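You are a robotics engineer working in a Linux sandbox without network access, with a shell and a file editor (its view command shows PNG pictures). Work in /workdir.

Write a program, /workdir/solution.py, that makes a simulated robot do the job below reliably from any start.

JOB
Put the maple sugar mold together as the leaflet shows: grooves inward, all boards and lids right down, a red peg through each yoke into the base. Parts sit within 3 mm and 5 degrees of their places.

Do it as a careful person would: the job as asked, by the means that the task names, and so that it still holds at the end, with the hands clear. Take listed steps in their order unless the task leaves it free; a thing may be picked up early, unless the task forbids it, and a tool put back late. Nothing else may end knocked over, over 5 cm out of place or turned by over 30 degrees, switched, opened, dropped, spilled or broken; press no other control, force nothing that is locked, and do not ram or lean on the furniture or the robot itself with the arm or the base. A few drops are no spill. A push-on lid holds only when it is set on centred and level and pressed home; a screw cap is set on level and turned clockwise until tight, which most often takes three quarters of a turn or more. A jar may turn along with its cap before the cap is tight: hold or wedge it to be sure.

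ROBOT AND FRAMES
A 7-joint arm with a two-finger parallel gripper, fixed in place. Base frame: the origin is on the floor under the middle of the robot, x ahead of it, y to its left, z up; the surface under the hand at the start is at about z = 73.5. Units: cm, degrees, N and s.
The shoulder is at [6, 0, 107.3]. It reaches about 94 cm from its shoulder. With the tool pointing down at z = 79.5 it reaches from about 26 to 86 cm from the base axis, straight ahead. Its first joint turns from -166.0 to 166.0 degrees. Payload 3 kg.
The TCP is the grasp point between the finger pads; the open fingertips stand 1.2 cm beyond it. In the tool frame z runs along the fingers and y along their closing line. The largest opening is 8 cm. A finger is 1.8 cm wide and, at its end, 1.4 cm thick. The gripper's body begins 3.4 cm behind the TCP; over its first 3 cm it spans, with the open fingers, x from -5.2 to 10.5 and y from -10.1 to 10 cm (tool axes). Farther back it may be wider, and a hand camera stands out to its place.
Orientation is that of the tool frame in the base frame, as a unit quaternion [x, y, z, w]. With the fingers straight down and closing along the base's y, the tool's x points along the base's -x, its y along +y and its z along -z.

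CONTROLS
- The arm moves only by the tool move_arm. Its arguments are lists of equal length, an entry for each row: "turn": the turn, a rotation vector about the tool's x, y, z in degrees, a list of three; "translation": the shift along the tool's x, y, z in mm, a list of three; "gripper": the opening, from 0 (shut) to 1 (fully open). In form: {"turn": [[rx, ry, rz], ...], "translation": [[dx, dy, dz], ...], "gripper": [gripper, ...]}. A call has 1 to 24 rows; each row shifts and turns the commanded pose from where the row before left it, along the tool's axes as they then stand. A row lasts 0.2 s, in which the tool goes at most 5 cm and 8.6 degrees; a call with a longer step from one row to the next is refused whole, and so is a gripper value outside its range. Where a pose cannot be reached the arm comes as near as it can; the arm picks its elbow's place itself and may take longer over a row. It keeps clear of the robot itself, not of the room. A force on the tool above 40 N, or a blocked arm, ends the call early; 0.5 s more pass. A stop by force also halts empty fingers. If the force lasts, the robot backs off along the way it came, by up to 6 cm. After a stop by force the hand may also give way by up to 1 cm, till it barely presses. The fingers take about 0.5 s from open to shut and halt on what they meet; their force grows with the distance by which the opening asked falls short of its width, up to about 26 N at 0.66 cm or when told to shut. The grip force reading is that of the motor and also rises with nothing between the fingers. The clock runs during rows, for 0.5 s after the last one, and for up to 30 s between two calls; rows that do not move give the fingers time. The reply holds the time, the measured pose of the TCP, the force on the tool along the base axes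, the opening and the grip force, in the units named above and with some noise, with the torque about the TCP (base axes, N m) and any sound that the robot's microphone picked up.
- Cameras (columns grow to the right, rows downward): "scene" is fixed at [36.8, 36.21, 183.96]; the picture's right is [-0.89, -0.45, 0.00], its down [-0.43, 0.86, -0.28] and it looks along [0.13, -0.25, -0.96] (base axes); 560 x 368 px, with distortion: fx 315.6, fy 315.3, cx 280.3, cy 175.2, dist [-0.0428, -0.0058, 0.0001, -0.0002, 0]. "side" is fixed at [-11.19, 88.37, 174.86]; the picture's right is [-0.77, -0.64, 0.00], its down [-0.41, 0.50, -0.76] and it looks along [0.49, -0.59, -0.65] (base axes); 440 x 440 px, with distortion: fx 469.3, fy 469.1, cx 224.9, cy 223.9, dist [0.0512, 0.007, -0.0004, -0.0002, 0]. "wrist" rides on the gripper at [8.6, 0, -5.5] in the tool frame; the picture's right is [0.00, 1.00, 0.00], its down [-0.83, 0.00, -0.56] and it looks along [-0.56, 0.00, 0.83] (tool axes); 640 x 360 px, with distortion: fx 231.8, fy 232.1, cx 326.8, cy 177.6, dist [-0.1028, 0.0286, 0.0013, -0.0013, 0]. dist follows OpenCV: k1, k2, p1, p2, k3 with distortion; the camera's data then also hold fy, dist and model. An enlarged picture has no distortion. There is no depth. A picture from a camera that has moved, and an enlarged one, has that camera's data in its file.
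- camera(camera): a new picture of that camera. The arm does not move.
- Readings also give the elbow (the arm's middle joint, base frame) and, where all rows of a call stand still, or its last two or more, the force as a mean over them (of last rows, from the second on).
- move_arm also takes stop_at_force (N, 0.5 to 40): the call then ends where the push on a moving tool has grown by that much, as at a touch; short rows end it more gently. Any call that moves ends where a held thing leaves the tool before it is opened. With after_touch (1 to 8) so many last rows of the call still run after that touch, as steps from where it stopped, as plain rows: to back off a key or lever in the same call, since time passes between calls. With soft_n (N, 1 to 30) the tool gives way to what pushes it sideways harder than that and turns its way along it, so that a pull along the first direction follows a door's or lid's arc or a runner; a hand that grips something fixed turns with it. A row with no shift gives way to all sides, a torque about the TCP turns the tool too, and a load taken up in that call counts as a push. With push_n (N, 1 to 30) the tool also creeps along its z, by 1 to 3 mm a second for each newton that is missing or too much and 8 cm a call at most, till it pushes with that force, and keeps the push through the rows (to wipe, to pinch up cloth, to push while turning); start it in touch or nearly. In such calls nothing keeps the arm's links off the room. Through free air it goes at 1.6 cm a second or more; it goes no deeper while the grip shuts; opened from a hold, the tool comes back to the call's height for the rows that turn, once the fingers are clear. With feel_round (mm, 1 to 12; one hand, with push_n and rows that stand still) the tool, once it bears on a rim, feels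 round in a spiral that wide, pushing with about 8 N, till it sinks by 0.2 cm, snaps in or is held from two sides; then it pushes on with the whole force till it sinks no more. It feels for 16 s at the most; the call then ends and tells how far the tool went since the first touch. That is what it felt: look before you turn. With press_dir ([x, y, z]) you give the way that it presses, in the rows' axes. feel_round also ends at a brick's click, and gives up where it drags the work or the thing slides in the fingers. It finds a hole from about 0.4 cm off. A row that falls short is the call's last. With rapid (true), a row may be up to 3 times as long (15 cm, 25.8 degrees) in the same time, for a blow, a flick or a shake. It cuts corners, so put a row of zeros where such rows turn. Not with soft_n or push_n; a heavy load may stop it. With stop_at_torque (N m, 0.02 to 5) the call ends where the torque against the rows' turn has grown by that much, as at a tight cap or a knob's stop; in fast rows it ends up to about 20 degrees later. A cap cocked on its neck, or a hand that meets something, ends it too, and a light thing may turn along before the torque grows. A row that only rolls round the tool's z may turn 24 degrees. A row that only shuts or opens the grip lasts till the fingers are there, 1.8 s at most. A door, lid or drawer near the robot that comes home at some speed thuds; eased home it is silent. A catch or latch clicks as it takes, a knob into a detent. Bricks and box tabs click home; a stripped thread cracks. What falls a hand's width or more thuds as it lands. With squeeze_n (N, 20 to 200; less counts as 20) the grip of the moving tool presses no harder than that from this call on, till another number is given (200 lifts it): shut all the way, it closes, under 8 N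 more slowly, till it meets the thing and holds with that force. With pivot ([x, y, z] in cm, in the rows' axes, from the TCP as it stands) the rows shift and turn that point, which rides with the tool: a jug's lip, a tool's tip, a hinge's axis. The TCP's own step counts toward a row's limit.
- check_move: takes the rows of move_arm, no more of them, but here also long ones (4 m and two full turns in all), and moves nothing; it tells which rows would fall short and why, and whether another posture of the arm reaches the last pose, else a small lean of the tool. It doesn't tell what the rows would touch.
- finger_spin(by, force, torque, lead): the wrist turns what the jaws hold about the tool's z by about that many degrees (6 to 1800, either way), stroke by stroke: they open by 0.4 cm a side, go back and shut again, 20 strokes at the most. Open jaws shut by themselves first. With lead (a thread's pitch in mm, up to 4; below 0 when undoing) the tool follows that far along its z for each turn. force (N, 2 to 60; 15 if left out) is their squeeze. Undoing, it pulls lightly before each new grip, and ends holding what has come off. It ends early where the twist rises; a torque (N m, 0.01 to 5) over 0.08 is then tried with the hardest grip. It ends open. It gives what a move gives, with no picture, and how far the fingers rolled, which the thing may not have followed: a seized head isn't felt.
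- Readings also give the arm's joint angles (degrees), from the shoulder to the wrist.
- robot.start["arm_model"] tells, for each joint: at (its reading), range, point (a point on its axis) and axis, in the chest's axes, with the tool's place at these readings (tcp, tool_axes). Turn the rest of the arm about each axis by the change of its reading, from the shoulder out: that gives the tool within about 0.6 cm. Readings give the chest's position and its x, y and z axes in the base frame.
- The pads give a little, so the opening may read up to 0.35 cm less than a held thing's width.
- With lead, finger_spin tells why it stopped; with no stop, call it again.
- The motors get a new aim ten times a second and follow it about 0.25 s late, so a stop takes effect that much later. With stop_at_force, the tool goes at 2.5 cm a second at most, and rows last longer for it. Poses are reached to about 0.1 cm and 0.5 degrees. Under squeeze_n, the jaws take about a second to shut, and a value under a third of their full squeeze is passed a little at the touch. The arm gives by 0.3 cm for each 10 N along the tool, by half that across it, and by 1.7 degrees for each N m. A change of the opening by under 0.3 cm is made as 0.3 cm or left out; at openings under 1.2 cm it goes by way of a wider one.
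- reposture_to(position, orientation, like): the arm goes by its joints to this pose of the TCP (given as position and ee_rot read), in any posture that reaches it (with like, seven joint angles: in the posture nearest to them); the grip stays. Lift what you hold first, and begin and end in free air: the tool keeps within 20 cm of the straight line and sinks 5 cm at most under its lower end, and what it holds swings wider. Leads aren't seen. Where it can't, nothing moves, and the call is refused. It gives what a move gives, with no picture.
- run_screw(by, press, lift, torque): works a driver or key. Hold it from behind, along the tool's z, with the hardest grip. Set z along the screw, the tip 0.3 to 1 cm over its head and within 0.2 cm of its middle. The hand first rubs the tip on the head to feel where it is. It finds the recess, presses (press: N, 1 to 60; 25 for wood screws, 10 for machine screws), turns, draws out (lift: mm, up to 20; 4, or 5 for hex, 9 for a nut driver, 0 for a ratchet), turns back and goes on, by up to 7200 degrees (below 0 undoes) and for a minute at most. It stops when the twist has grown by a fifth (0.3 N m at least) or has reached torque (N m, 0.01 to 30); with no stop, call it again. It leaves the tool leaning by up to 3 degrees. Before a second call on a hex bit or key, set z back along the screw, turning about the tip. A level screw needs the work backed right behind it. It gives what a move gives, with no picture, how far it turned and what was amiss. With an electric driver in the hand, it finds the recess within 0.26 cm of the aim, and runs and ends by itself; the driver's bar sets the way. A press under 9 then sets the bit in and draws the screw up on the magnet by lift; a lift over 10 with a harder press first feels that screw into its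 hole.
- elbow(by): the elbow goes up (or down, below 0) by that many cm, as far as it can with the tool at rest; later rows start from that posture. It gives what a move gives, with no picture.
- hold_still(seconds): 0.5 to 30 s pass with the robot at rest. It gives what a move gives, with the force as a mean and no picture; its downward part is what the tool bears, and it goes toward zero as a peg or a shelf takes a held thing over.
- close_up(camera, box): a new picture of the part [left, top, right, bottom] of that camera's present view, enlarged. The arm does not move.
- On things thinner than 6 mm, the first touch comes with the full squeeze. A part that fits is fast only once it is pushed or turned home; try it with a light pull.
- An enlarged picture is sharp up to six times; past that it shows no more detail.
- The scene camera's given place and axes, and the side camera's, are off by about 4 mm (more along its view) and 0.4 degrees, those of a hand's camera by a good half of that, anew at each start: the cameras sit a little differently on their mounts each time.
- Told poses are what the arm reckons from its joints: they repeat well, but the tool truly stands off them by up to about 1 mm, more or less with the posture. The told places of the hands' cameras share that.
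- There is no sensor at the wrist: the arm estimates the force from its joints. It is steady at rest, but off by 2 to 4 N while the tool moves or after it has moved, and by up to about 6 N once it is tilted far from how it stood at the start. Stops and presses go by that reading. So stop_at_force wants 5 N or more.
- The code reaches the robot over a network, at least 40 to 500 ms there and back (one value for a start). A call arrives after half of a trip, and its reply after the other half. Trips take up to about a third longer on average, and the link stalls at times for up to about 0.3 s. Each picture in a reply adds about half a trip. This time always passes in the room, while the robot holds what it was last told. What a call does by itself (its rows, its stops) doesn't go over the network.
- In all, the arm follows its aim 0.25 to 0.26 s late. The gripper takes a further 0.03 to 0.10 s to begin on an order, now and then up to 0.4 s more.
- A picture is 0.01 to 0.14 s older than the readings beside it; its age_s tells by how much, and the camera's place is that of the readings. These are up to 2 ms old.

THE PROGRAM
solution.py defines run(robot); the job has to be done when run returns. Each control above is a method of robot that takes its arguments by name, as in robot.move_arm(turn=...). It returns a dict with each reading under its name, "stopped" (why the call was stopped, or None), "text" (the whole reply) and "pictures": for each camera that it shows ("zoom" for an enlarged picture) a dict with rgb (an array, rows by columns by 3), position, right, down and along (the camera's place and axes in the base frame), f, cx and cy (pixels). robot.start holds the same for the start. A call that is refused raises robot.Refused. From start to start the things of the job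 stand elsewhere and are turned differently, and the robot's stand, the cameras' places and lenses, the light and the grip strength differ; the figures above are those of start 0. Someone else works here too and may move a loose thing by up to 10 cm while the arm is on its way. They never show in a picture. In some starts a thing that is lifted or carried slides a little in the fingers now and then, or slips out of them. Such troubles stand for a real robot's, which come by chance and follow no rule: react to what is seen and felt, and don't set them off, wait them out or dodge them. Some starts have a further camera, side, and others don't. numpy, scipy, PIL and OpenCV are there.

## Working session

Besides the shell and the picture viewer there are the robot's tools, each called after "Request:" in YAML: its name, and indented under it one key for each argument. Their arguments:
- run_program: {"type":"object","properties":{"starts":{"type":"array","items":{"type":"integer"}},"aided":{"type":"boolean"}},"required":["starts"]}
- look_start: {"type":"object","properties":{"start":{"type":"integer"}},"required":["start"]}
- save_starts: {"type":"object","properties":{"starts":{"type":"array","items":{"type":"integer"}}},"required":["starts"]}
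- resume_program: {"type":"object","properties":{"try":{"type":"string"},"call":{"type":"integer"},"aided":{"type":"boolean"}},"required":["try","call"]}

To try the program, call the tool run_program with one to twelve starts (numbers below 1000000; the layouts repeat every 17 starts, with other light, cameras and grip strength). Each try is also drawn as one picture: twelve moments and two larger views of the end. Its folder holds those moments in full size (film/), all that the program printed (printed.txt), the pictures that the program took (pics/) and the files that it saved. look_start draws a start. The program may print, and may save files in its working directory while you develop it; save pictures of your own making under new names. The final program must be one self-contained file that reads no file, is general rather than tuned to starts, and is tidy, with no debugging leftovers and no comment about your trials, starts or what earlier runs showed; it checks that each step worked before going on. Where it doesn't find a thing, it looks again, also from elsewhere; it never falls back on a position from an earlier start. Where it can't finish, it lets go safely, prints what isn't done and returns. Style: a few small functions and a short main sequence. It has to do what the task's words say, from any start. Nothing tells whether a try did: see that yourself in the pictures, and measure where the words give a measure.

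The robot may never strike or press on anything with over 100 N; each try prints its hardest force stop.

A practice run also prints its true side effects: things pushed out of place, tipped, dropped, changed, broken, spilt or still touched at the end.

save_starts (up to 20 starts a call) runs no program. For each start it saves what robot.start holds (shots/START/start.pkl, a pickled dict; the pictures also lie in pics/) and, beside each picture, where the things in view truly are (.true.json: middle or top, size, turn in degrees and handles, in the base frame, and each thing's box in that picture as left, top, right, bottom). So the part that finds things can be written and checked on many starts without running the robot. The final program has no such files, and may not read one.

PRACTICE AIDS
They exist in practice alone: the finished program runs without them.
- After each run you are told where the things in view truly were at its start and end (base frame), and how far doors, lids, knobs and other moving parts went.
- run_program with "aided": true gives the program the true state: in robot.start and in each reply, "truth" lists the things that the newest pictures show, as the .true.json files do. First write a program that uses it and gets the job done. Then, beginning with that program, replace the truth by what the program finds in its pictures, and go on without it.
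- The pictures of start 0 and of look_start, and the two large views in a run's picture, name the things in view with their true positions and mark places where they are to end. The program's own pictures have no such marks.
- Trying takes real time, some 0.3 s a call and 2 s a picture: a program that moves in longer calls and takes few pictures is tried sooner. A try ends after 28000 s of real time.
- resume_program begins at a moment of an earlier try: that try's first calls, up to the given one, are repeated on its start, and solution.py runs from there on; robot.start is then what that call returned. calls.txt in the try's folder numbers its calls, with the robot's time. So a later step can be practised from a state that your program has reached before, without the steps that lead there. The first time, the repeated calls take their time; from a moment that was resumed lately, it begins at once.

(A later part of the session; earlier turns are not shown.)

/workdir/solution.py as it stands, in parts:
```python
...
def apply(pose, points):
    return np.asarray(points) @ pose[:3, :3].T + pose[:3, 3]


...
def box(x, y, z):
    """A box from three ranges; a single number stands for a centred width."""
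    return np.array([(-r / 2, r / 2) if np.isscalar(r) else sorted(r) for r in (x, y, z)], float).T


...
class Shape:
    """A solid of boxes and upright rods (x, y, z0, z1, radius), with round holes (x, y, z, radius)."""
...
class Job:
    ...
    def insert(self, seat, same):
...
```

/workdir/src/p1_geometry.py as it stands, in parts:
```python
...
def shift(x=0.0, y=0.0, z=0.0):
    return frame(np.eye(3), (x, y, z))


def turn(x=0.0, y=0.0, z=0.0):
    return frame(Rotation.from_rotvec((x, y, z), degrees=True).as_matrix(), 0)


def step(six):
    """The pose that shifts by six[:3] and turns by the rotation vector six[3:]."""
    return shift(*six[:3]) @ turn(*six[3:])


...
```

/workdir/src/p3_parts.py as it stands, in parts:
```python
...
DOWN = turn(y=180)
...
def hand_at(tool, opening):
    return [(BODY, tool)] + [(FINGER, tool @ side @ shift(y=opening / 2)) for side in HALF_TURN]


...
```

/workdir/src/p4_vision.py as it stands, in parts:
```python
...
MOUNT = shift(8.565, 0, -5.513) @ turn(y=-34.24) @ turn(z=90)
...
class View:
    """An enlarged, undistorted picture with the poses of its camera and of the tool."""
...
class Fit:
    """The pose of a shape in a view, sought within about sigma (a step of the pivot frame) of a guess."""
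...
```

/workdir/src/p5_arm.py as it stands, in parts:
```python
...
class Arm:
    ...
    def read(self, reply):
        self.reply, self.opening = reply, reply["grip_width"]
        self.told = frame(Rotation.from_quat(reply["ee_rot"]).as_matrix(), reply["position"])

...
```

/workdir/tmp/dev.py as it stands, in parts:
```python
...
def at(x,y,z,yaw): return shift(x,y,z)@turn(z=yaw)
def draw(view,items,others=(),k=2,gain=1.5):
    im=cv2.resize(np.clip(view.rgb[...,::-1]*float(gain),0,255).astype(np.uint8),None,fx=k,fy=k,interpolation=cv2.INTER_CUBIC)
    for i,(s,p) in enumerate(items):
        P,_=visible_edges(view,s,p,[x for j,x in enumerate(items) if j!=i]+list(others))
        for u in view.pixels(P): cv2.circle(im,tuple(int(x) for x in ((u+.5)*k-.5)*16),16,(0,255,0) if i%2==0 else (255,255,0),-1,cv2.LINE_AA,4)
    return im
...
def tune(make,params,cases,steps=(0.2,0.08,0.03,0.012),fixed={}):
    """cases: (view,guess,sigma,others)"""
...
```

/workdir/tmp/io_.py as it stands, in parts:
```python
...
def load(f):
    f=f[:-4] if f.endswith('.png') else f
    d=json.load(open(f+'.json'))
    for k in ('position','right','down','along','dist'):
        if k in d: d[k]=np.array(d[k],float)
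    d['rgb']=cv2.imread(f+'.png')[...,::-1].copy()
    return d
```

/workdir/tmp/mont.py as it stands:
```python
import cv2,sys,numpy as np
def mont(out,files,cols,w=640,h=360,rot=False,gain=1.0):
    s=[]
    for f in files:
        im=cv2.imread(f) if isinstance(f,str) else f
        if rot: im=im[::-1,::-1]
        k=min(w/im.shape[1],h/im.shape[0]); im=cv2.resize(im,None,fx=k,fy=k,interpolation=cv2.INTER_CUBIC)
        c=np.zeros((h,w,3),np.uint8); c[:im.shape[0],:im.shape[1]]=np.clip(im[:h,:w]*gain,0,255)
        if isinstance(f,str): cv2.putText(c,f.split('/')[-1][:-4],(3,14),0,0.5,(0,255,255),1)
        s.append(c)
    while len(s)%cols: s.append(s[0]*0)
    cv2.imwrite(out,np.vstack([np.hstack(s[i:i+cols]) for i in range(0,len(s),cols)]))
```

Request:
run_program:
  starts: [1,3,4,5,6,7]
  aided: true

```text
start 1: the program crashed; ended at 188 s after 117 calls; force stops 0; side effects: none; picture: runs/012_start1/film.png
truly, at the start (base frame, cm): sugar mold base middle [60.7, 9.2, 74.7], turned 22.0 degrees; grooved side board middle [75.6, 39.9, 76.9], turned -78.0 degrees; grooved side board middle [70.3, 38.7, 76.9], turned 102.0 degrees; cross board middle [58.3, 41.2, 76.5], turned -83.0 degrees; cross board middle [58.8, 37.1, 76.5], turned -83.0 degrees; cross board middle [59.2, 32.9, 76.5], turned -83.0 degrees; cross board middle [59.7, 28.7, 76.5], turned -83.0 degrees; cross board middle [60.2, 24.5, 76.5], turned -83.0 degrees; dark yoke middle [55.3, -6.7, 75.1], turned -117.0 degrees; red peg middle [53.8, -26.9, 78.4], turned -68.0 degrees; dark yoke middle [49.3, -18.9, 75.1], turned -85.0 degrees; red peg middle [58.5, -25.0, 78.4], turned -68.0 degrees; press lid middle [68.1, -13.3, 75.3], turned -82.0 degrees;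 press lid middle [68.2, -22.0, 75.3], turned -90.0 degrees; press lid middle [76.7, -9.2, 75.3], turned -101.0 degrees; press lid middle [79.5, -22.2, 75.3], turned -53.0 degrees
truly, at the end (base frame, cm): sugar mold base middle [60.6, 9.2, 74.7], turned 22.0 degrees; grooved side board middle [59.6, 20.3, 76.0], turned -179.0 degrees; grooved side board middle [46.6, 37.7, 74.1], turned 89.0 degrees; cross board middle [58.3, 41.2, 76.5], turned -83.0 degrees; cross board middle [58.8, 37.1, 76.5], turned -83.0 degrees; cross board middle [59.2, 32.9, 76.5], turned -83.0 degrees; cross board middle [59.7, 28.7, 76.5], turned -83.0 degrees; cross board middle [60.2, 24.6, 76.5], turned -83.0 degrees; dark yoke middle [55.3, -6.7, 75.1], turned -117.0 degrees; red peg middle [53.8, -26.9, 78.4], turned -68.0 degrees; dark yoke middle [49.3, -18.9, 75.1], turned -85.0 degrees; red peg middle [58.5, -25.0, 78.4], turned -68.0 degrees; press lid middle [68.1, -13.3, 75.3], turned -82.0 degrees; press lid middle [68.2, -22.0, 75.3], turned -90.0 degrees; press lid middle [76.7, -9.2, 75.3], turned -101.0 degrees; press lid middle [79.5, -22.2, 75.3], turned -53.0 degrees
88.2 1 the side board is not where it was None 3.48
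LYING grooved side board [42.1, -45.2, 110.8] [103.8, 117.7]
LYING grooved side board [59.6, -21.3, 110.6] [103.6, 117.6]
LYING grooved side board [63.1, 8.4, 110.8] [103.8, 117.7]
LYING grooved side board [51.0, 35.7, 110.7] [103.8, 117.7]
161.2 2 the cross board is not where it was None 2.29
LYING grooved side board [46.6, 37.7, 74.1] [73.5, 74.8]
Traceback (most recent call last):
  File "solution.py", line 797, in run
    job.add(job.open_seats())
    ~~~~~~~^^^^^^^^^^^^^^^^^^
  File "solution.py", line 721, in add
    self.pick(thing, grip, roll)
    ~~~~~~~~~^^^^^^^^^^^^^^^^^^^
  File "solution.py", line 580, in pick
    self.refit(thing, ON_TABLE * (1, 1, 1, 1, 1, kind is not PEG) + 1e-3)
    ~~~~~~~~~~^^^^^^^^^^^^^^^^^^^^^^^^^^^^^^^^^^^^^^^^^^^^^^^^^^^^^^^^^^^
  File "solution.py", line 573, in refit
    raise Trouble(f"the {thing.kind.name} is not where it was")
<run_path>.Trouble: the cross board is not where it was

During handling of the above exception, another exception occurred:

Traceback (most recent call last):
  File "solution.py", line 805, in run
    survey(job)
    ~~~~~~^^^^^
  File "solution.py", line 786, in survey
    from_truth(job, truth)
    ~~~~~~~~~~^^^^^^^^^^^^
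  File "solution.py", line 766, in from_truth
    o = min(old, key=lambda o: norm(o.pose[:3, 3] - t.pose[:3, 3]))
ValueError: min() iterable argument is empty

start 3: the program ran to its end; ended at 392 s after 281 calls; force stops 0; side effects: none; picture: runs/012_start3/film.png
truly, at the start (base frame, cm): sugar mold base middle [53.9, -26.1, 74.7], turned 126.0 degrees; grooved side board middle [84.5, -16.2, 76.9], turned -137.0 degrees; grooved side board middle [80.7, -12.3, 76.9], turned 43.0 degrees; cross board middle [69.3, 5.3, 76.5], turned -142.0 degrees; cross board middle [65.9, 2.7, 76.5], turned -142.0 degrees; cross board middle [62.6, 0.1, 76.5], turned -142.0 degrees; cross board middle [59.3, -2.5, 76.5], turned -142.0 degrees; cross board middle [56.0, -5.1, 76.5], turned -142.0 degrees; dark yoke middle [29.3, -27.8, 75.1], turned 128.0 degrees; red peg middle [20.4, -44.9, 78.4], turned -116.0 degrees; dark yoke middle [25.0, -37.0, 75.1], turned -146.0 degrees; red peg middle [24.9, -47.0, 78.4], turned -116.0 degrees; press lid middle [38.8, -37.1, 75.3], turned -161.0 degrees; press lid middle [38.4, -51.6, 75.3], turned -130.0 degrees; press lid middle [47.9, -49.8, 75.3], turned -153.0 degrees; press lid middle [50.1, -60.7, 75.3], turned 0.0 degrees
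truly, at the end (base frame, cm): sugar mold base middle [54.0, -26.2, 74.7], turned 127.0 degrees; grooved side board middle [63.1, -3.0, 77.7], turned -52.0 degrees; grooved side board middle [56.5, -24.3, 77.9], turned -53.0 degrees; cross board middle [47.7, -17.8, 78.3], turned 127.0 degrees; cross board middle [66.0, 2.6, 76.5], turned -142.0 degrees; cross board middle [62.9, 0.2, 76.5], turned -142.0 degrees; cross board middle [59.1, -2.6, 76.5], turned -142.0 degrees; cross board middle [56.0, -5.1, 76.5], turned -142.0 degrees; dark yoke middle [29.3, -27.8, 75.1], turned 128.0 degrees; red peg middle [20.4, -44.9, 78.4], turned -116.0 degrees; dark yoke middle [25.0, -37.0, 75.1], turned -146.0 degrees; red peg middle [24.9, -47.0, 78.4], turned -116.0 degrees; press lid middle [38.8, -37.1, 75.3], turned -161.0 degrees; press lid middle [38.4, -51.6, 75.3], turned -130.0 degrees; press lid middle [47.9, -49.8, 75.3], turned -153.0 degrees; press lid middle [50.1, -60.7, 75.3], turned 0.0 degrees
218.6 3 the cross board is not where it was None 2.19
LYING grooved side board [63.1, -2.6, 79.5] [78.8, 80.2]
254.2 3 the hand met something on the way to the cross board stopped in row 2: the force on the tool change 2.19
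LYING grooved side board [63.1, -2.6, 79.5] [78.8, 80.2]
289.4 3 the hand met something on the way to the cross board stopped in row 3: the force on the tool change 2.25
LYING grooved side board [63.6, -2.3, 79.5] [78.7, 80.3]
324.8 3 the hand met something on the way to the cross board stopped in row 2: the force on the tool change 2.19
LYING grooved side board [64.2, -2.4, 79.4] [73.1, 85.8]
360.5 3 the hand met something on the way to the cross board stopped in row 3: the force on the tool change 2.13
LYING grooved side board [63.1, -3.0, 77.7] [75.2, 80.2]
387.7 3 no grip reaches a cross board None 8.01

start 4: the program ran to its end; ended at 210 s after 187 calls; force stops 0; side effects: mould side2 is still touched; picture: runs/012_start4/film.png
truly, at the start (base frame, cm): sugar mold base middle [56.1, 22.1, 74.7], turned 32.0 degrees; grooved side board middle [70.5, 56.6, 76.9], turned -78.0 degrees; grooved side board middle [65.2, 55.5, 76.9], turned 102.0 degrees; cross board middle [54.8, 59.1, 76.5], turned -97.0 degrees; cross board middle [54.3, 54.9, 76.5], turned -97.0 degrees; cross board middle [53.8, 50.7, 76.5], turned -97.0 degrees; cross board middle [53.3, 46.5, 76.5], turned -97.0 degrees; cross board middle [52.8, 42.4, 76.5], turned -97.0 degrees; dark yoke middle [46.3, 3.3, 75.1], turned -107.0 degrees; red peg middle [46.5, -20.6, 78.4], turned -99.0 degrees; dark yoke middle [48.0, -6.6, 75.1], turned -158.0 degrees; red peg middle [51.4, -21.5, 78.4], turned -99.0 degrees; press lid middle [62.4, -2.4, 75.3], turned -102.0 degrees; press lid middle [58.8, -11.5, 75.3], turned -109.0 degrees; press lid middle [71.3, -2.0, 75.3], turned -84.0 degrees; press lid middle [77.1, -11.3, 75.3], turned -117.0 degrees
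truly, at the end (base frame, cm): sugar mold base middle [56.2, 22.0, 74.7], turned 31.0 degrees; grooved side board middle [70.5, 56.6, 76.9], turned -78.0 degrees; grooved side board middle [57.7, 0.1, 110.8], turned 0.0 degrees; cross board middle [54.8, 59.1, 76.5], turned -97.0 degrees; cross board middle [54.3, 54.9, 76.5], turned -97.0 degrees; cross board middle [53.8, 50.7, 76.5], turned -97.0 degrees; cross board middle [53.3, 46.5, 76.5], turned -97.0 degrees; cross board middle [52.8, 42.4, 76.5], turned -97.0 degrees; dark yoke middle [46.3, 3.3, 75.1], turned -107.0 degrees; red peg middle [46.5, -20.6, 78.4], turned -99.0 degrees; dark yoke middle [48.0, -6.6, 75.1], turned -158.0 degrees; red peg middle [51.4, -21.5, 78.4], turned -99.0 degrees; press lid middle [62.4, -2.4, 75.3], turned -102.0 degrees; press lid middle [58.8, -11.5, 75.3], turned -109.0 degrees; press lid middle [71.3, -2.0, 75.3], turned -84.0 degrees; press lid middle [77.1, -11.3, 75.3], turned -117.0 degrees
204.8 0 the side board does not go in None 1.3

start 5: the program ran to its end; ended at 178 s after 147 calls; force stops 0; side effects: mould side1 is still touched; picture: runs/012_start5/film.png
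truly, at the start (base frame, cm): sugar mold base middle [55.8, -33.0, 74.7], turned -124.0 degrees; grooved side board middle [86.8, -16.5, 76.9], turned -134.0 degrees; grooved side board middle [83.0, -12.7, 76.9], turned 46.0 degrees; cross board middle [66.7, 5.1, 76.5], turned -123.0 degrees; cross board middle [64.4, 1.6, 76.5], turned -123.0 degrees; cross board middle [62.2, -1.9, 76.5], turned -123.0 degrees; cross board middle [59.9, -5.4, 76.5], turned -123.0 degrees; cross board middle [57.6, -9.0, 76.5], turned -123.0 degrees; dark yoke middle [35.2, -32.3, 75.1], turned 159.0 degrees; red peg middle [25.1, -63.7, 78.4], turned -96.0 degrees; dark yoke middle [23.6, -43.2, 75.1], turned -122.0 degrees; red peg middle [30.1, -64.2, 78.4], turned -96.0 degrees; press lid middle [39.7, -47.8, 75.3], turned -128.0 degrees; press lid middle [34.8, -56.3, 75.3], turned -142.0 degrees; press lid middle [46.2, -54.6, 75.3], turned -135.0 degrees; press lid middle [50.8, -69.1, 75.3], turned -143.0 degrees
truly, at the end (base frame, cm): sugar mold base middle [55.8, -33.0, 74.7], turned -124.0 degrees; grooved side board middle [57.7, 0.1, 110.6], turned 180.0 degrees; grooved side board middle [53.2, -31.3, 77.9], turned 56.0 degrees; cross board middle [66.7, 5.1, 76.5], turned -123.0 degrees; cross board middle [64.4, 1.6, 76.5], turned -123.0 degrees; cross board middle [62.2, -1.9, 76.5], turned -123.0 degrees; cross board middle [59.9, -5.4, 76.5], turned -123.0 degrees; cross board middle [57.6, -9.0, 76.5], turned -123.0 degrees; dark yoke middle [35.2, -32.3, 75.1], turned 159.0 degrees; red peg middle [25.1, -63.7, 78.4], turned -96.0 degrees; dark yoke middle [23.6, -43.2, 75.1], turned -122.0 degrees; red peg middle [30.1, -64.2, 78.4], turned -96.0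 degrees; press lid middle [39.7, -47.8, 75.3], turned -128.0 degrees; press lid middle [34.8, -56.3, 75.3], turned -142.0 degrees; press lid middle [46.2, -54.6, 75.3], turned -135.0 degrees; press lid middle [50.8, -69.1, 75.3], turned -143.0 degrees
171.8 1 the base is not where it was None 1.29

start 6: the program ran to its end; ended at 649 s after 471 calls; force stops 0; side effects: none; picture: runs/012_start6/film.png
truly, at the start (base frame, cm): sugar mold base middle [62.1, 11.0, 74.7], turned 16.0 degrees; grooved side board middle [74.9, 43.9, 76.9], turned -95.0 degrees; grooved side board middle [69.5, 44.4, 76.9], turned 85.0 degrees; cross board middle [51.0, 42.1, 76.5], turned -94.0 degrees; cross board middle [50.7, 38.0, 76.5], turned -94.0 degrees; cross board middle [50.4, 33.8, 76.5], turned -94.0 degrees; cross board middle [50.2, 29.6, 76.5], turned -94.0 degrees; cross board middle [49.9, 25.4, 76.5], turned -94.0 degrees; dark yoke middle [49.2, -11.2, 75.1], turned 102.0 degrees; red peg middle [62.5, -33.2, 78.4], turned -72.0 degrees; dark yoke middle [53.2, -19.7, 75.1], turned -95.0 degrees; red peg middle [67.2, -31.6, 78.4], turned -72.0 degrees; press lid middle [63.1, -10.7, 75.3], turned -69.0 degrees; press lid middle [67.1, -22.6, 75.3], turned -97.0 degrees; press lid middle [81.9, -10.7, 75.3], turned -68.0 degrees; press lid middle [79.7, -20.9, 75.3], turned -114.0 degrees
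truly, at the end (base frame, cm): sugar mold base middle [62.1, 11.0, 74.7], turned 16.0 degrees; grooved side board middle [62.9, 7.9, 77.9], turned -165.0 degrees; grooved side board middle [61.2, 14.0, 77.9], turned 16.0 degrees; cross board middle [57.1, 9.6, 78.3], turned -165.0 degrees; cross board middle [52.1, 8.2, 78.3], turned 15.0 degrees; cross board middle [62.1, 11.0, 78.3], turned 15.0 degrees; cross board middle [67.1, 12.4, 78.3], turned 15.0 degrees; cross board middle [72.1, 13.8, 78.3], turned 15.0 degrees; dark yoke middle [74.0, 14.2, 79.7], turned -165.0 degrees; red peg middle [74.0, 14.2, 79.1], turned -43.0 degrees; dark yoke middle [50.1, 7.6, 79.7], turned 15.0 degrees; red peg middle [50.1, 7.5, 79.1], turned -45.0 degrees; press lid middle [69.6, 13.1, 81.7], turned 15.0 degrees; press lid middle [59.7, 10.3, 81.7], turned 15.0 degrees; press lid middle [64.6, 11.8, 81.7], turned 15.0 degrees; press lid middle [54.6, 8.9, 81.7], turned -164.0 degrees

start 7: the program ran to its end; ended at 584 s after 419 calls; force stops 0; side effects: mould lid4 is still touched; picture: runs/012_start7/film.png
truly, at the start (base frame, cm): sugar mold base middle [73.2, 12.5, 74.7], turned -91.0 degrees; grooved side board middle [81.0, 47.9, 76.9], turned -84.0 degrees; grooved side board middle [75.6, 47.3, 76.9], turned 96.0 degrees; cross board middle [60.7, 52.5, 76.5], turned -85.0 degrees; cross board middle [61.1, 48.3, 76.5], turned -85.0 degrees; cross board middle [61.4, 44.1, 76.5], turned -85.0 degrees; cross board middle [61.8, 39.9, 76.5], turned -85.0 degrees; cross board middle [62.1, 35.8, 76.5], turned -85.0 degrees; dark yoke middle [56.6, 0.4, 75.1], turned -83.0 degrees; red peg middle [63.0, -31.4, 78.4], turned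 -67.0 degrees; dark yoke middle [57.8, -19.4, 75.1], turned -80.0 degrees; red peg middle [67.6, -29.4, 78.4], turned -67.0 degrees; press lid middle [65.7, -9.4, 75.3], turned -123.0 degrees; press lid middle [72.1, -21.4, 75.3], turned -91.0 degrees; press lid middle [76.4, -10.8, 75.3], turned 70.0 degrees; press lid middle [90.3, -18.7, 75.3], turned -74.0 degrees
truly, at the end (base frame, cm): sugar mold base middle [73.2, 12.5, 74.7], turned -91.0 degrees; grooved side board middle [76.4, 12.4, 77.9], turned -91.0 degrees; grooved side board middle [70.1, 12.6, 77.9], turned 89.0 degrees; cross board middle [73.4, 22.9, 78.3], turned -91.0 degrees; cross board middle [73.3, 17.7, 78.3], turned -91.0 degrees; cross board middle [73.3, 12.4, 78.3], turned -91.0 degrees; cross board middle [73.2, 7.3, 78.3], turned -92.0 degrees; cross board middle [73.1, 2.1, 78.3], turned -92.0 degrees; dark yoke middle [73.3, 24.9, 79.7], turned -91.0 degrees; red peg middle [72.9, 0.1, 79.1], turned -31.0 degrees; dark yoke middle [72.9, 0.1, 79.7], turned -91.0 degrees; red peg middle [73.3, 24.8, 79.1], turned -31.0 degrees; press lid middle [73.4, 20.4, 81.7], turned -91.0 degrees; press lid middle [73.1, 4.7, 81.7], turned -91.0 degrees; press lid middle [73.3, 15.2, 81.7], turned 89.0 degrees; press lid middle [57.1, 0.1, 110.8], turned -61.0 degrees
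579.1 14 the lid has shifted in the fingers None 1.68
```

```bash
cd /workdir; sed -n '7,20p' runs/012_start1/log.txt | cut -c1-170; echo; grep -n -B12 -m1 TROUBLE runs/012_start3/log.txt | cut -c1-150; cd tmp; python3 - <<'E'
import pickle,cv2
from mont import mont
def ov(r,i): return cv2.imdecode(pickle.load(open(f'/workdir/runs/{r}/overlays.pkl','rb'))[i],1)
mont('a.png',[ov('012_start1',i) for i in (0,1,3,4)]+[ov('012_start3',i) for i in (11,12)],2)
E
```

```text
=== add 1 side board [ 70.3 38.7 74.1 0. 0. -78. ] grip [ 0. 0. 4.2 0. -0. 180. ] 0.00 reach 5.13 49.10
refit side board 0.98 202 [-0.02 0.01 0. -0.01 -0.05 0.56] #0
settle 1 [[0.1, 0.5]]
grip 1.26 38.60 [-1.3, 0.3, 0.5]
hold 0.97 74 [-0.03 0.06 -0.03 0.19 0.07 0.16] [-0.02 0.05 -0.02 0.12 0.09 0.17] #1
base 0.97 224 [ 0.04 0.03 -0.01 0.02 0.02 -0.05] #2
settle 1 [[-0.1, 0.2], [-0.2, 0.3]]
enter [[140.2, -0.1, 4.4], [-139.8, 0.0, 5.4]] [-0.8, 0.1, 1.5]
STOP stopped in row 4: the force on the tool change [0.9, 0.2, 6.1] [59.45, 12.03, 79.35] 75.80
gap 0.04 1.66
down [[139.9, 0.1, -0.1], [-140.1, 0.2, 0.9]] [0.9, 0.2, 6.1] [-0.03, 0.52, 0.16]
check 0.48 215 [ 0.11 -0.05 -0.22 1.18 -0.15 0.35] #3
=== add 0 side board [ 75.6 39.9 74.1 0. 0. 102. ] grip [ 0. 0. 4.2 0. -0. 0. ] -3.00 reach 1.16 80.40
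refit side board 0.49 347 [-0.01 -0. -0.02 -0.06 0.03 0.53] #4

61-grip 0.81 24.80 [-0.3, -0.7, 0.0]
62-hold 0.90 165 [-0.19 0. 0.02 0.03 0.92 -0.03] [-0.12 0. -0.01 0.03 0.72 -0.02] #11
63-base 0.99 136 [-0.05 -0.09 -0. -0.1 0.02 -0.02] #12
64-part 0 0.85 262 [ 0.03 0.02 -0. -0.21 0. 0.11] #12
65-settle 2 [[-0.2, -0.1], [-0.3, -0.0]]
66-enter [[28.6, -0.3, 45.3], [-27.4, -0.3, 45.1]] [-0.5, -1.7, -0.1]
67-STOP stopped in row 24: the force on the tool chang [0.3, -1.6, -0.4] [47.67, -17.79, 79.49] 207.20
68-gap 0.06 2.49
69-down [[27.6, -0.0, 0.7], [-28.4, 0.0, 0.5]] [0.3, -1.6, -0.4] [0.29, 0.15, 0.13]
70-check 0.90 98 [ 0.09 0.01 0.19 0.09 -0.11 -0.02] #13
71-=== add 6 cross board [ 65.9 2.7 74.1 0. 0. -52. ] grip [ 0. 0. 3.5 0. -0. 180. ] 0.00 reach 19.95 211.50
72-refit cross board 0.41 203 [ 0.03 0.57 0. 0.15 0.01 -0.57] #14
73:TROUBLE the cross board is not where it was
```

View /workdir/tmp/a.png

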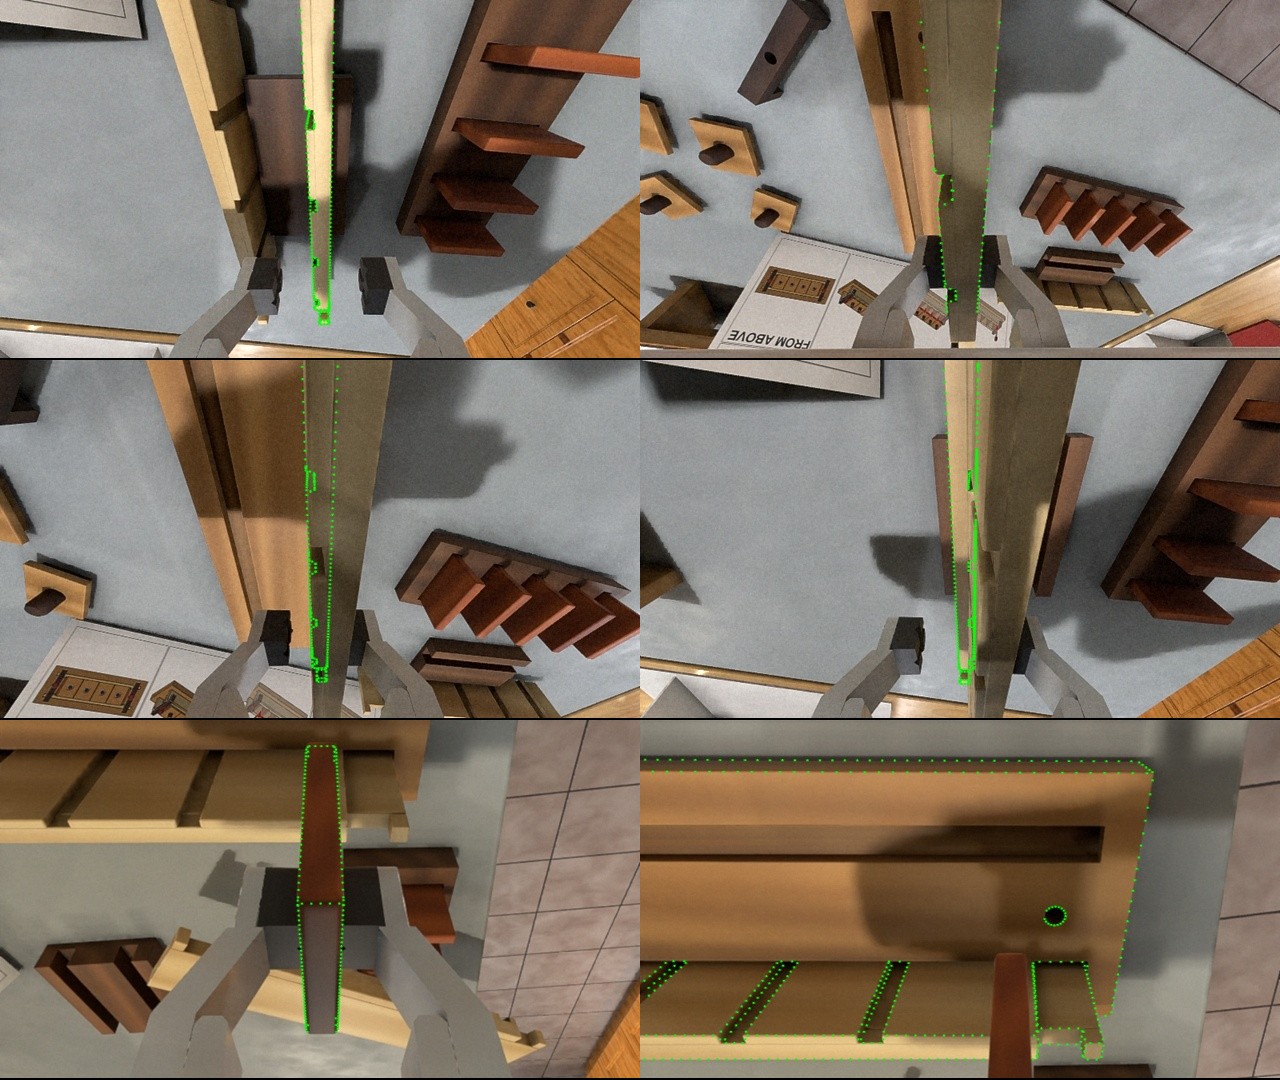

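```bash
cd /workdir; grep -n -A13 'add 1 side' runs/012_start3/log.txt | cut -c1-150 | head -14; cd tmp; python3 - <<'E'
import pickle,cv2,glob
from mont import mont
f=sorted(glob.glob('/workdir/runs/012_start1/pics/*zoom.png'))
print(len(f))
def crop(p,b): return cv2.imread(p)[b[1]:b[3],b[0]:b[2]]
g=sorted(glob.glob('/workdir/runs/012_start3/pics/*zoom.png'))
mont('a.png',[crop(f[12],(220,200,480,346)),crop(f[14],(220,200,480,346)),f[15],f[17],g[16],g[17]],2,gain=1.5)
E
```

```text
36:=== add 1 side board [ 84.5 -16.2 74.1 0. 0. 43. ] grip [ 0. 0. 4.2 0. -0. 0. ] -3.00 reach 1.06 122.20
37-refit side board 1.00 239 [-0.08 0.05 0.03 0.04 0.03 0.43] #6
38-settle 2 [[0.0, -0.0]]
39-grip 1.32 24.70 [-1.1, -2.1, -0.2]
40-hold 0.75 76 [-0. -0.01 -0.03 -0.01 0.05 1.3 ] [-0. -0.01 -0.03 -0.01 0.05 1.3 ] #7
41-base 1.00 97 [ 0.04 -0.08 0.04 -0.01 -0.02 0.41] #8
42-settle 8 [[-0.3, 0.0], [-0.3, -0.0]]
43-enter [[141.2, -0.5, 8.5], [-138.7, -0.4, 3.8]] [0.2, -2.4, 3.4]
44-STOP stopped in row 4: the force on the tool change [0.5, -2.5, 2.0] [51.41, -27.99, 79.73] 154.70
45-gap 0.46 2.09
46-down [[141.4, -0.2, 8.4], [-138.5, -0.1, 0.9]] [0.5, -2.5, 2.0] [0.24, -0.09, 0.27]
47-settle 0 [[-0.1, -0.1], [-0.2, -0.1]]
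48-enter [[141.0, 0.0, 8.2], [-139.0, 0.2, 4.3]] [-0.2, -2.7, 2.5]
49-STOP stopped in row 3: the force on the tool change [0.6, -1.1, 2.4] [51.44, -28.01, 79.84] 158.30
29
```

View /workdir/tmp/a.png

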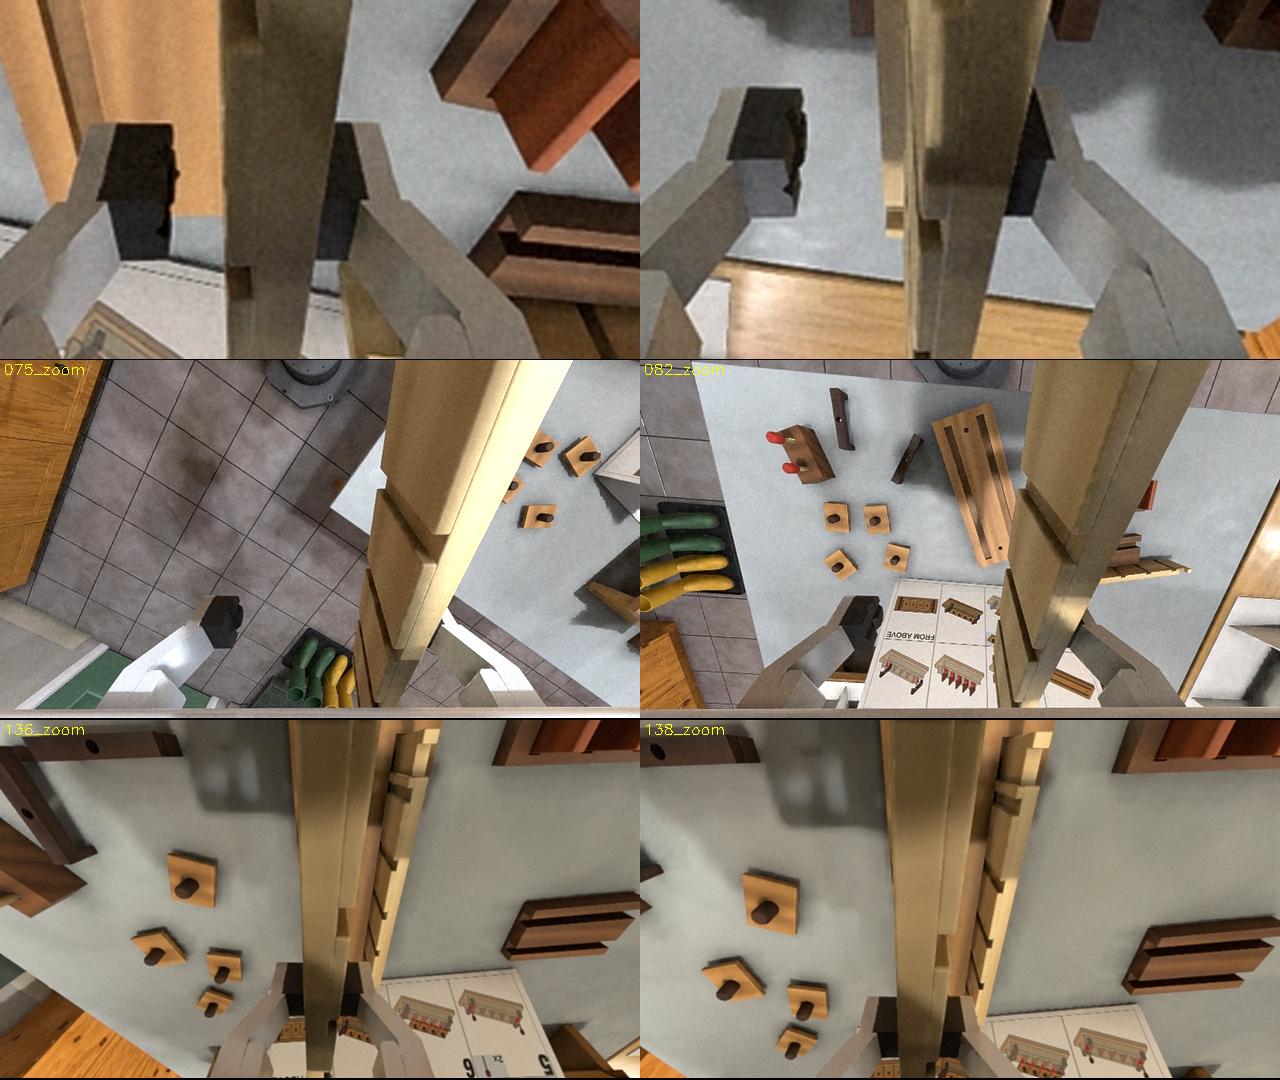

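```bash
cd /workdir; sed -n '6,36p' runs/012_start4/log.txt | grep -v settle | cut -c1-130; echo; tail -n 8 runs/012_start5/log.txt | cut -c1-150; echo; tail -n 6 runs/012_start7/log.txt | cut -c1-150; cd tmp; python3 - <<'E'
import pickle,cv2
from mont import mont
def ov(r,i): return cv2.imdecode(pickle.load(open(f'/workdir/runs/{r}/overlays.pkl','rb'))[i],1)
mont('a.png',[ov('012_start4',i) for i in (1,2)]+[ov('012_start5',i) for i in (-2,-1)]+[ov('012_start7',i) for i in (-1,-2)],2)
E
```

```text
mount [0.11 0.04 0.33 0.12 0.1 0.06] base [56.09 22.1 73.56 -0.2 -0.05 32.02]
=== add 1 side board [ 65.2 55.5 74.1 0. 0. -78. ] grip [ 0. 0. 4.2 12.56 -0. 179.56] 3.00 reach 1.42 45.20
refit side board 0.98 217 [-0. -0.01 0.03 -0.03 0.01 0.44] #0
grip 1.30 21.50 [-1.2, 0.1, 1.5]
hold 0.97 87 [-0.07 -0.01 -0.03 -0.02 -0.1 0.07] [-0.04 -0.01 -0.02 0.01 -0.01 0.06] #1
base 0.99 227 [-0.03 -0.04 -0.01 0.01 0.01 -0.01] #2
enter [[139.6, -0.2, 6.0], [-140.4, 0.5, 4.6]] [0.4, -0.2, 1.4]
STOP stopped in row 4: the force on the tool change [-0.7, -0.2, 1.6] [54.47, 24.77, 79.72] 76.10
gap 0.40 2.04
down [[139.9, -0.1, 4.4], [-140.1, 0.5, 3.6]] [-0.7, -0.2, 1.6] [-0.18, 0.02, 0.09]
enter [[139.8, -0.6, 4.6], [-140.2, 0.0, 4.2]] [-1.0, -0.2, 0.6]
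STOP stopped in row 3: the force on the tool change [-1.1, -0.5, 1.0] [54.43, 24.75, 79.72] 87.50
gap 0.40 2.03
down [[139.9, -0.5, 4.2], [-140.1, 0.1, 3.8]] [-1.1, -0.5, 1.0] [0.04, -0.2, 0.06]
enter [[139.8, -0.0, 4.7], [-140.2, 0.6, 5.1]] [-0.9, 0.4, -0.2]
STOP stopped in row 4: the force on the tool change [-1.1, -0.4, 0.2] [54.49, 24.8, 79.71] 99.10
gap 0.39 2.02
down [[139.6, -0.3, 3.7], [-140.4, 0.3, 4.1]] [-1.1, -0.4, 0.2] [0.06, -0.11, 0.15]
hold 0.98 91 [-0.05 0. -0.02 -0.02 1.55 -0.01] [-0.05 0. -0.02 -0.02 1.55 -0.01] #3
base 0.99 177 [-0.01 0.01 -0.01 0. 0.02 0. ] #4
enter [[141.0, -0.1, 4.4], [-139.0, -0.3, 4.4]] [-1.3, 0.3, 1.1]
STOP stopped in row 4: the force on the tool change [-0.2, 0.5, 1.7] [54.37, 24.75, 79.7] 110.20
gap 0.42 2.05
down [[140.0, -0.2, 3.9], [-140.0, -0.4, 4.5]] [-0.2, 0.5, 1.7] [-0.2, 0.19, 0.15]
enter [[139.9, 0.2, 3.9], [-140.1, 0.1, 4.8]] [-1.8, -0.3, 1.0]

settle 8 [[0.2, -0.2], [-0.4, 0.2]]
enter [[140.2, 0.5, 4.1], [-139.7, -0.2, 5.6]] [1.3, 0.0, 1.4]
STOP stopped in row 3: the force on the tool change [-0.6, -0.2, 2.2] [58.33, -34.9, 79.7] 165.50
gap 0.41 2.03
down [[140.1, 0.4, 4.0], [-139.9, -0.3, 4.2]] [-0.6, -0.2, 2.2] [-0.05, 0.0, 0.02]
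hold 0.93 80 [-0.11 0. 0.02 0.04 1.99 0.07] [-0.11 0. 0.02 0.04 1.99 0.07] #9
base 0.00 3 [0. 0. 0. 0. 0. 0.] #10
TROUBLE the base is not where it was

=== add 13 lid [ 90.3 -18.7 73.5 0. 0. 16. ] grip [ 0. 0. 2.9 -7.85 -29.31 -29.31] 0.00 reach 1.35 561.00
refit lid 0.64 213 [ 0.11 -0.04 0.13 -0.06 0.08 0.23] #56
settle 0 [[0.1, -0.1]]
grip 1.68 44.20 [0.0, 0.2, -1.3]
hold 0.46 213 [ 0.15 0.03 0.13 -0.19 0.4 -1.91] [ 0.15 0.03 0.13 -0.19 0.4 -1.91] #57
TROUBLE the lid has shifted in the fingers
```

View /workdir/tmp/a.png

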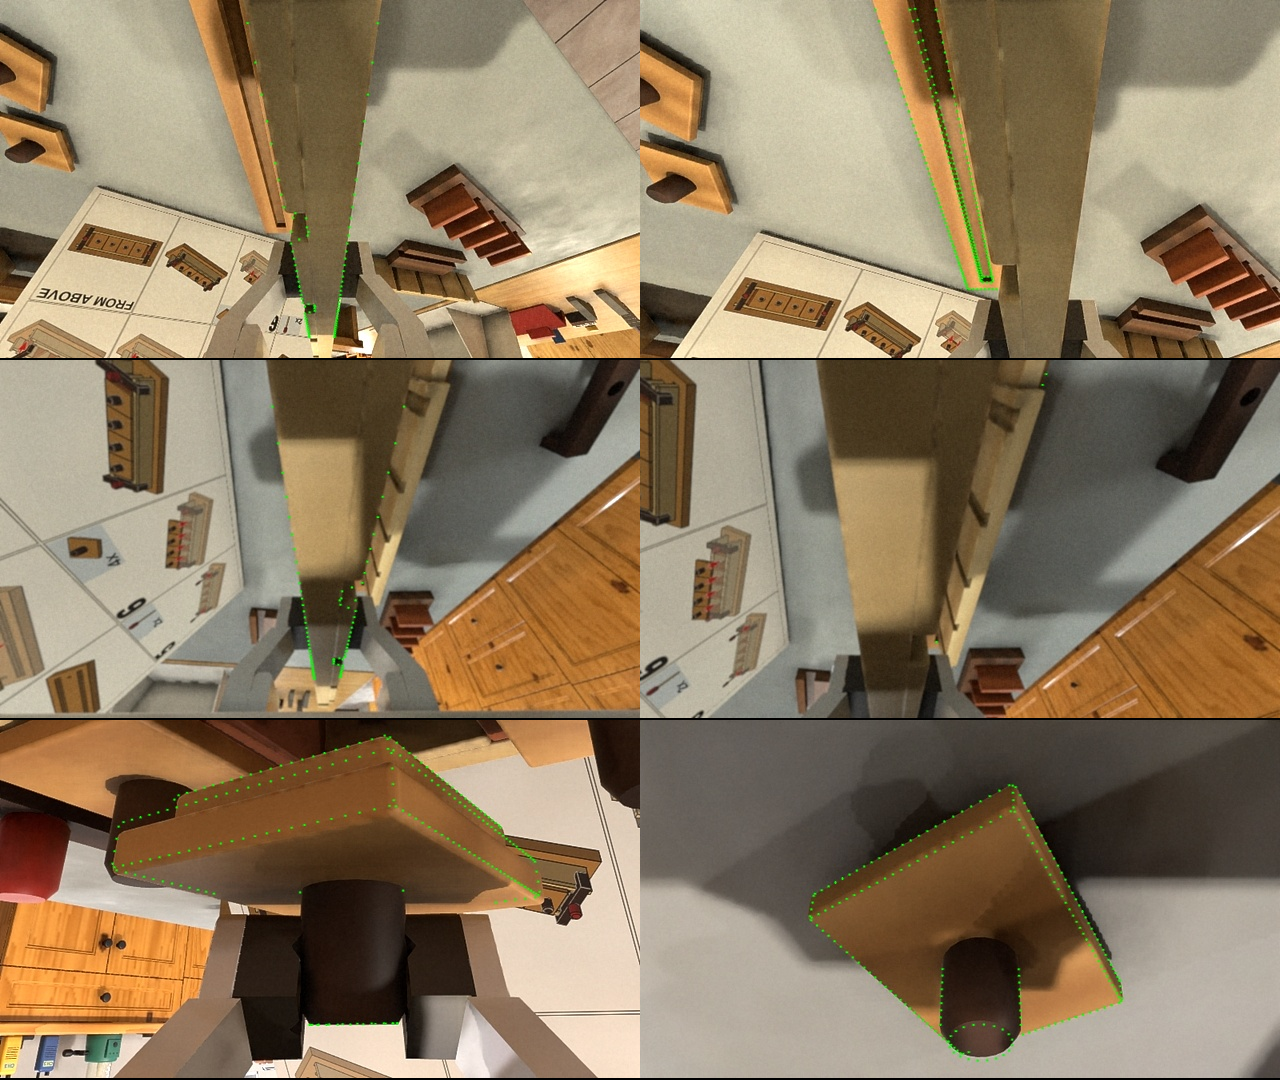

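```bash
cd /workdir/tmp; cat > dbg3.py <<'E'
import sys,pickle; sys.path.insert(0,'/workdir')
from solution import *
S=pickle.load(open('/workdir/runs/012_start1/surveys.pkl','rb'))
views,truth=S[1]
L=[t for t in truth if t['centre'][2]>100]
for v,t in zip(views,L): print(apply(inv(v[1]),t['centre']),t.get('tilt'))
print({t['name']:t['size'] for t in truth})
E
python3 dbg3.py; cat dev.py | head -70; ls ../runs/012_start7/pics | tail -8; cat io_.py
```

```text
[0.05 3.35 1.4 ] 18
[-0.02  3.41  1.39] 18
[0.   3.34 1.4 ] 18
[-0.03  3.41  1.48] 18
{'sugar mold base': [31.2, 11.6, 2.4], 'grooved side board': [28.0, 1.3, 5.6], 'cross board': [0.8, 5.6, 4.8], 'dark yoke': [1.6, 10.0, 3.2], 'red peg': [1.8, 1.8, 8.6], 'press lid': [5.0, 6.2, 3.6]}
import glob,sys
exec(''.join(open(f).read() for f in sorted(glob.glob('/workdir/src/p[1-4]*.py'))))
from io_ import load; from mont import mont
np.set_printoptions(precision=3,suppress=True,linewidth=170)
def at(x,y,z,yaw): return shift(x,y,z)@turn(z=yaw)
def draw(view,items,others=(),k=2,gain=1.5):
    im=cv2.resize(np.clip(view.rgb[...,::-1]*float(gain),0,255).astype(np.uint8),None,fx=k,fy=k,interpolation=cv2.INTER_CUBIC)
    for i,(s,p) in enumerate(items):
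        P,_=visible_edges(view,s,p,[x for j,x in enumerate(items) if j!=i]+list(others))
        for u in view.pixels(P): cv2.circle(im,tuple(int(x) for x in ((u+.5)*k-.5)*16),16,(0,255,0) if i%2==0 else (255,255,0),-1,cv2.LINE_AA,4)
    return im
def calib(fits,guess):
    arm=np.diag(np.array([.03,.03,.03,.03,.03,.03])**2)
    W=[np.linalg.cholesky(inv(inv(f.information)*.25+arm)).T for f in fits]
    seen=[inv(f.view.camera)@f.pose for f in fits]
    def errs(x): return [six_of(inv(guess@step(x[6:]))@f.view.tool@MOUNT@step(x[:6])@s) for f,s in zip(fits,seen)]
    def res(x): return np.r_[np.concatenate([w@e for w,e in zip(W,errs(x))]),x/[.25,.25,.25,.25,.25,.25,5,5,.07,.06,.06,5]]
    r=least_squares(res,np.zeros(12)); return MOUNT@step(r.x[:6]),guess@step(r.x[6:])
def tune(make,params,cases,steps=(0.2,0.08,0.03,0.012),fixed={}):
    """cases: (view,guess,sigma,others)"""
    params=dict(params); cases=[list(c) for c in cases]
    def score(p,upd=False):
        S=make(**p,**fixed); t=0
        for c in cases:
            f=Fit(c[0],S,c[1],c[2],c[3])
            if f.count>=12: t+=np.mean(f.weights*np.exp(-.5*(f.miss/.8)**2))
        return t/len(cases)
    for st in steps:
        for k in params:
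            vals=params[k]+st*np.arange(-2,3); sc=np.array([score({**params,k:v}) for v in vals])
            if st<.1:
                w=np.exp((sc-sc.max())/.004); params[k]=round(float(w@vals/w.sum()),3)
            elif sc.max()>sc[2]+.004: params[k]=round(float(vals[sc.argmax()]),3)
    print(make.__name__,params,round(score(params),3)); return make(**params,**fixed)
451_zoom.json
451_zoom.png
454_zoom.json
454_zoom.png
462_zoom.json
462_zoom.png
465_zoom.json
465_zoom.png
import json,cv2,numpy as np
def load(f):
    f=f[:-4] if f.endswith('.png') else f
    d=json.load(open(f+'.json'))
    for k in ('position','right','down','along','dist'):
        if k in d: d[k]=np.array(d[k],float)
    d['rgb']=cv2.imread(f+'.png')[...,::-1].copy()
    return d
```

```bash
cd /workdir/tmp; grep -E '^mount' ../runs/012_start7/log.txt ../runs/012_start6/log.txt; grep -E -A12 'add 1[12] lid' ../runs/012_start6/log.txt | grep -vE 'part|settle' | cut -c1-150 | head -20; grep -E -A16 'add 9 ' ../runs/012_start6/log.txt | grep -vE 'settle' | cut -c1-150 | head -14; cat > t6.py <<'E'
from dev import *
mount=MOUNT@step(eval('['+','.join(open('/workdir/runs/012_start7/log.txt').read().split('mount [')[1].split(']')[0].split())+']'))
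v1=View(load('/workdir/runs/012_start7/pics/454_zoom.png'),mount); v2=View(load('/workdir/runs/012_start7/pics/462_zoom.png'),mount)
g1=at(90.3,-18.7,73.5,16)
grip=shift(0,0,2.9)@turn(-7.85,-29.31,-29.31)@DOWN
def lid(z0,z1,px,py,top,b,r): return Shape([box(6.2,5,(z0,z1)),box(px,py,(0,z0))],rods=[(0,0,z1,3.6-top,r)],holes=[(0,0,3.6,0.7)],bevel=b,spacing=0.2)
cases=[(v1,g1,[.2,.2,.05,.2,.2,1],hand_at(v1.tool,3.2)),(v2,v2.tool@inv(grip),[.15,.15,.1,.7,.7,2],hand_at(v2.tool,1.68))]
S=tune(lid,dict(z0=0.4,z1=1.2,px=4.9,py=4.3,b=0.1),cases,fixed=dict(top=.3,r=.9))
ims=[]
for c in cases:
    f=Fit(c[0],S,c[1],c[2],c[3]); print(f.support,f.moved); ims.append(draw(c[0],[(S,f.pose)],c[3]))
cv2.imwrite('a.png',np.vstack([ims[1],ims[0][:, :]])[:1200])
E
python3 t6.py
```

```text
../runs/012_start7/log.txt:mount [ 0.01 0.15 0.03 -0.05 0.19 0.12] base [ 73.17 12.53 73.5 -0.02 -0.05 -90.82]
../runs/012_start6/log.txt:mount [-0.16 0.05 -0.08 0.04 0.08 0.05] base [62.1 11.06 73.55 0.04 -0.01 15.8 ]
=== add 11 lid [ 79.7 -20.9 73.5 0. 0. -24. ] grip [ 0. 0. 2.9 0. -0. 90. ] 0.00 reach 3.33 568.80
refit lid 0.78 194 [-0.07 0.14 0.17 -0.15 -0.01 0.38] #52
grip 1.70 25.20 [-0.1, -1.6, 0.0]
hold 0.59 169 [ 0.19 0.05 -0.05 -0.53 -1.18 0.05] [ 0.19 0.05 -0.05 -0.53 -1.18 0.05] #53
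base 0.80 124 [-0.05 -0.05 0.11 -0.02 0.16 -0.04] #54
enter [[24.0, 21.1, 2.2], [-24.0, -20.9, 2.1]] [0.1, -1.0, -0.1]
STOP stopped in row 4: the force on the tool change [0.0, -1.0, 0.3] [54.7, 8.97, 82.9] 603.00
gap -0.00 6.61
--
=== add 12 lid [ 67.1 -22.6 73.5 0. 0. -7. ] grip [ 0. 0. 2.9 0. -0. 0. ] 0.00 reach 14.64 607.30
refit lid 0.78 188 [ 0.07 0.08 0.15 0.07 0.08 -0.01] #56
grip 1.70 24.80 [0.6, -1.2, 0.1]
hold 0.62 118 [-0.12 0.07 0.13 -0.4 1.02 -0.16] [-0.12 0.07 0.13 -0.4 1.02 -0.16] #57
base 0.99 139 [-0. 0.04 -0.03 0.07 -0.01 0.01] #58
enter [[24.7, 20.5, 2.2], [-23.5, -21.2, 2.2]] [-0.4, -0.1, 0.1]
STOP stopped in row 4: the force on the tool change [-0.1, -0.6, 0.9] [59.64, 10.39, 82.99] 639.30
gap -0.13 6.44
=== add 9 peg [ 67.2 -31.6 74.1 0. 0. -72. ] grip [ 0. 0. 7.9 0. -0. 90. ] 0.00 reach 11.65 426.70
refit peg 0.75 48 [-0.09 0.22 -0.01 -0. -0.01 0. ] #36
grip 1.70 25.60 [0.3, -0.8, 0.1]
hold 0.91 82 [-0.09 0.05 0.03 0.18 2.45 -0. ] [-0.04 0.04 -0. 0.08 0.43 -0. ] #37
base 0.87 220 [ 0.13 -0.12 0.02 -0. 0.05 -0.15] #38
part 7 0.93 210 [ 0.21 -0.1 -0.01 -0.11 0.36 1.15] #38
enter [[-0.5, 0.2, 53.6], [-0.5, 0.2, 53.6]] [0.0, -0.9, 0.3]
STOP stopped in row 9: the force on the tool change [1.2, -1.1, -0.1] [50.19, 7.56, 82.73] 459.80
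gap -0.04 1.32
down [[-0.6, -0.0, -0.4], [-0.6, -0.0, -0.4]] [1.2, -1.1, -0.1] [0.2, -0.11, 0.16]
check 0.73 67 [ 0.08 -0.13 0.07 0.51 -0.16 -0.03] #39
=== add 10 peg [ 62.5 -33.2 74.1 0. 0. -72. ] grip [ 0. 0. 7.9 0. -0. 90. ] 0.00 reach 14.98 464.10
refit peg 0.71 48 [-0.12 0.2 -0. -0. 0.03 0. ] #40
lid {'z0': 0.22, 'z1': 1.169, 'px': 4.89, 'py': 4.274, 'b': -0.336} 0.46
0.615819209039548 [ 0.056  0.004  0.112 -0.052 -0.27   0.033]
0.42 [ 0.202 -0.146  0.046  0.775 -0.258  2.301]
```

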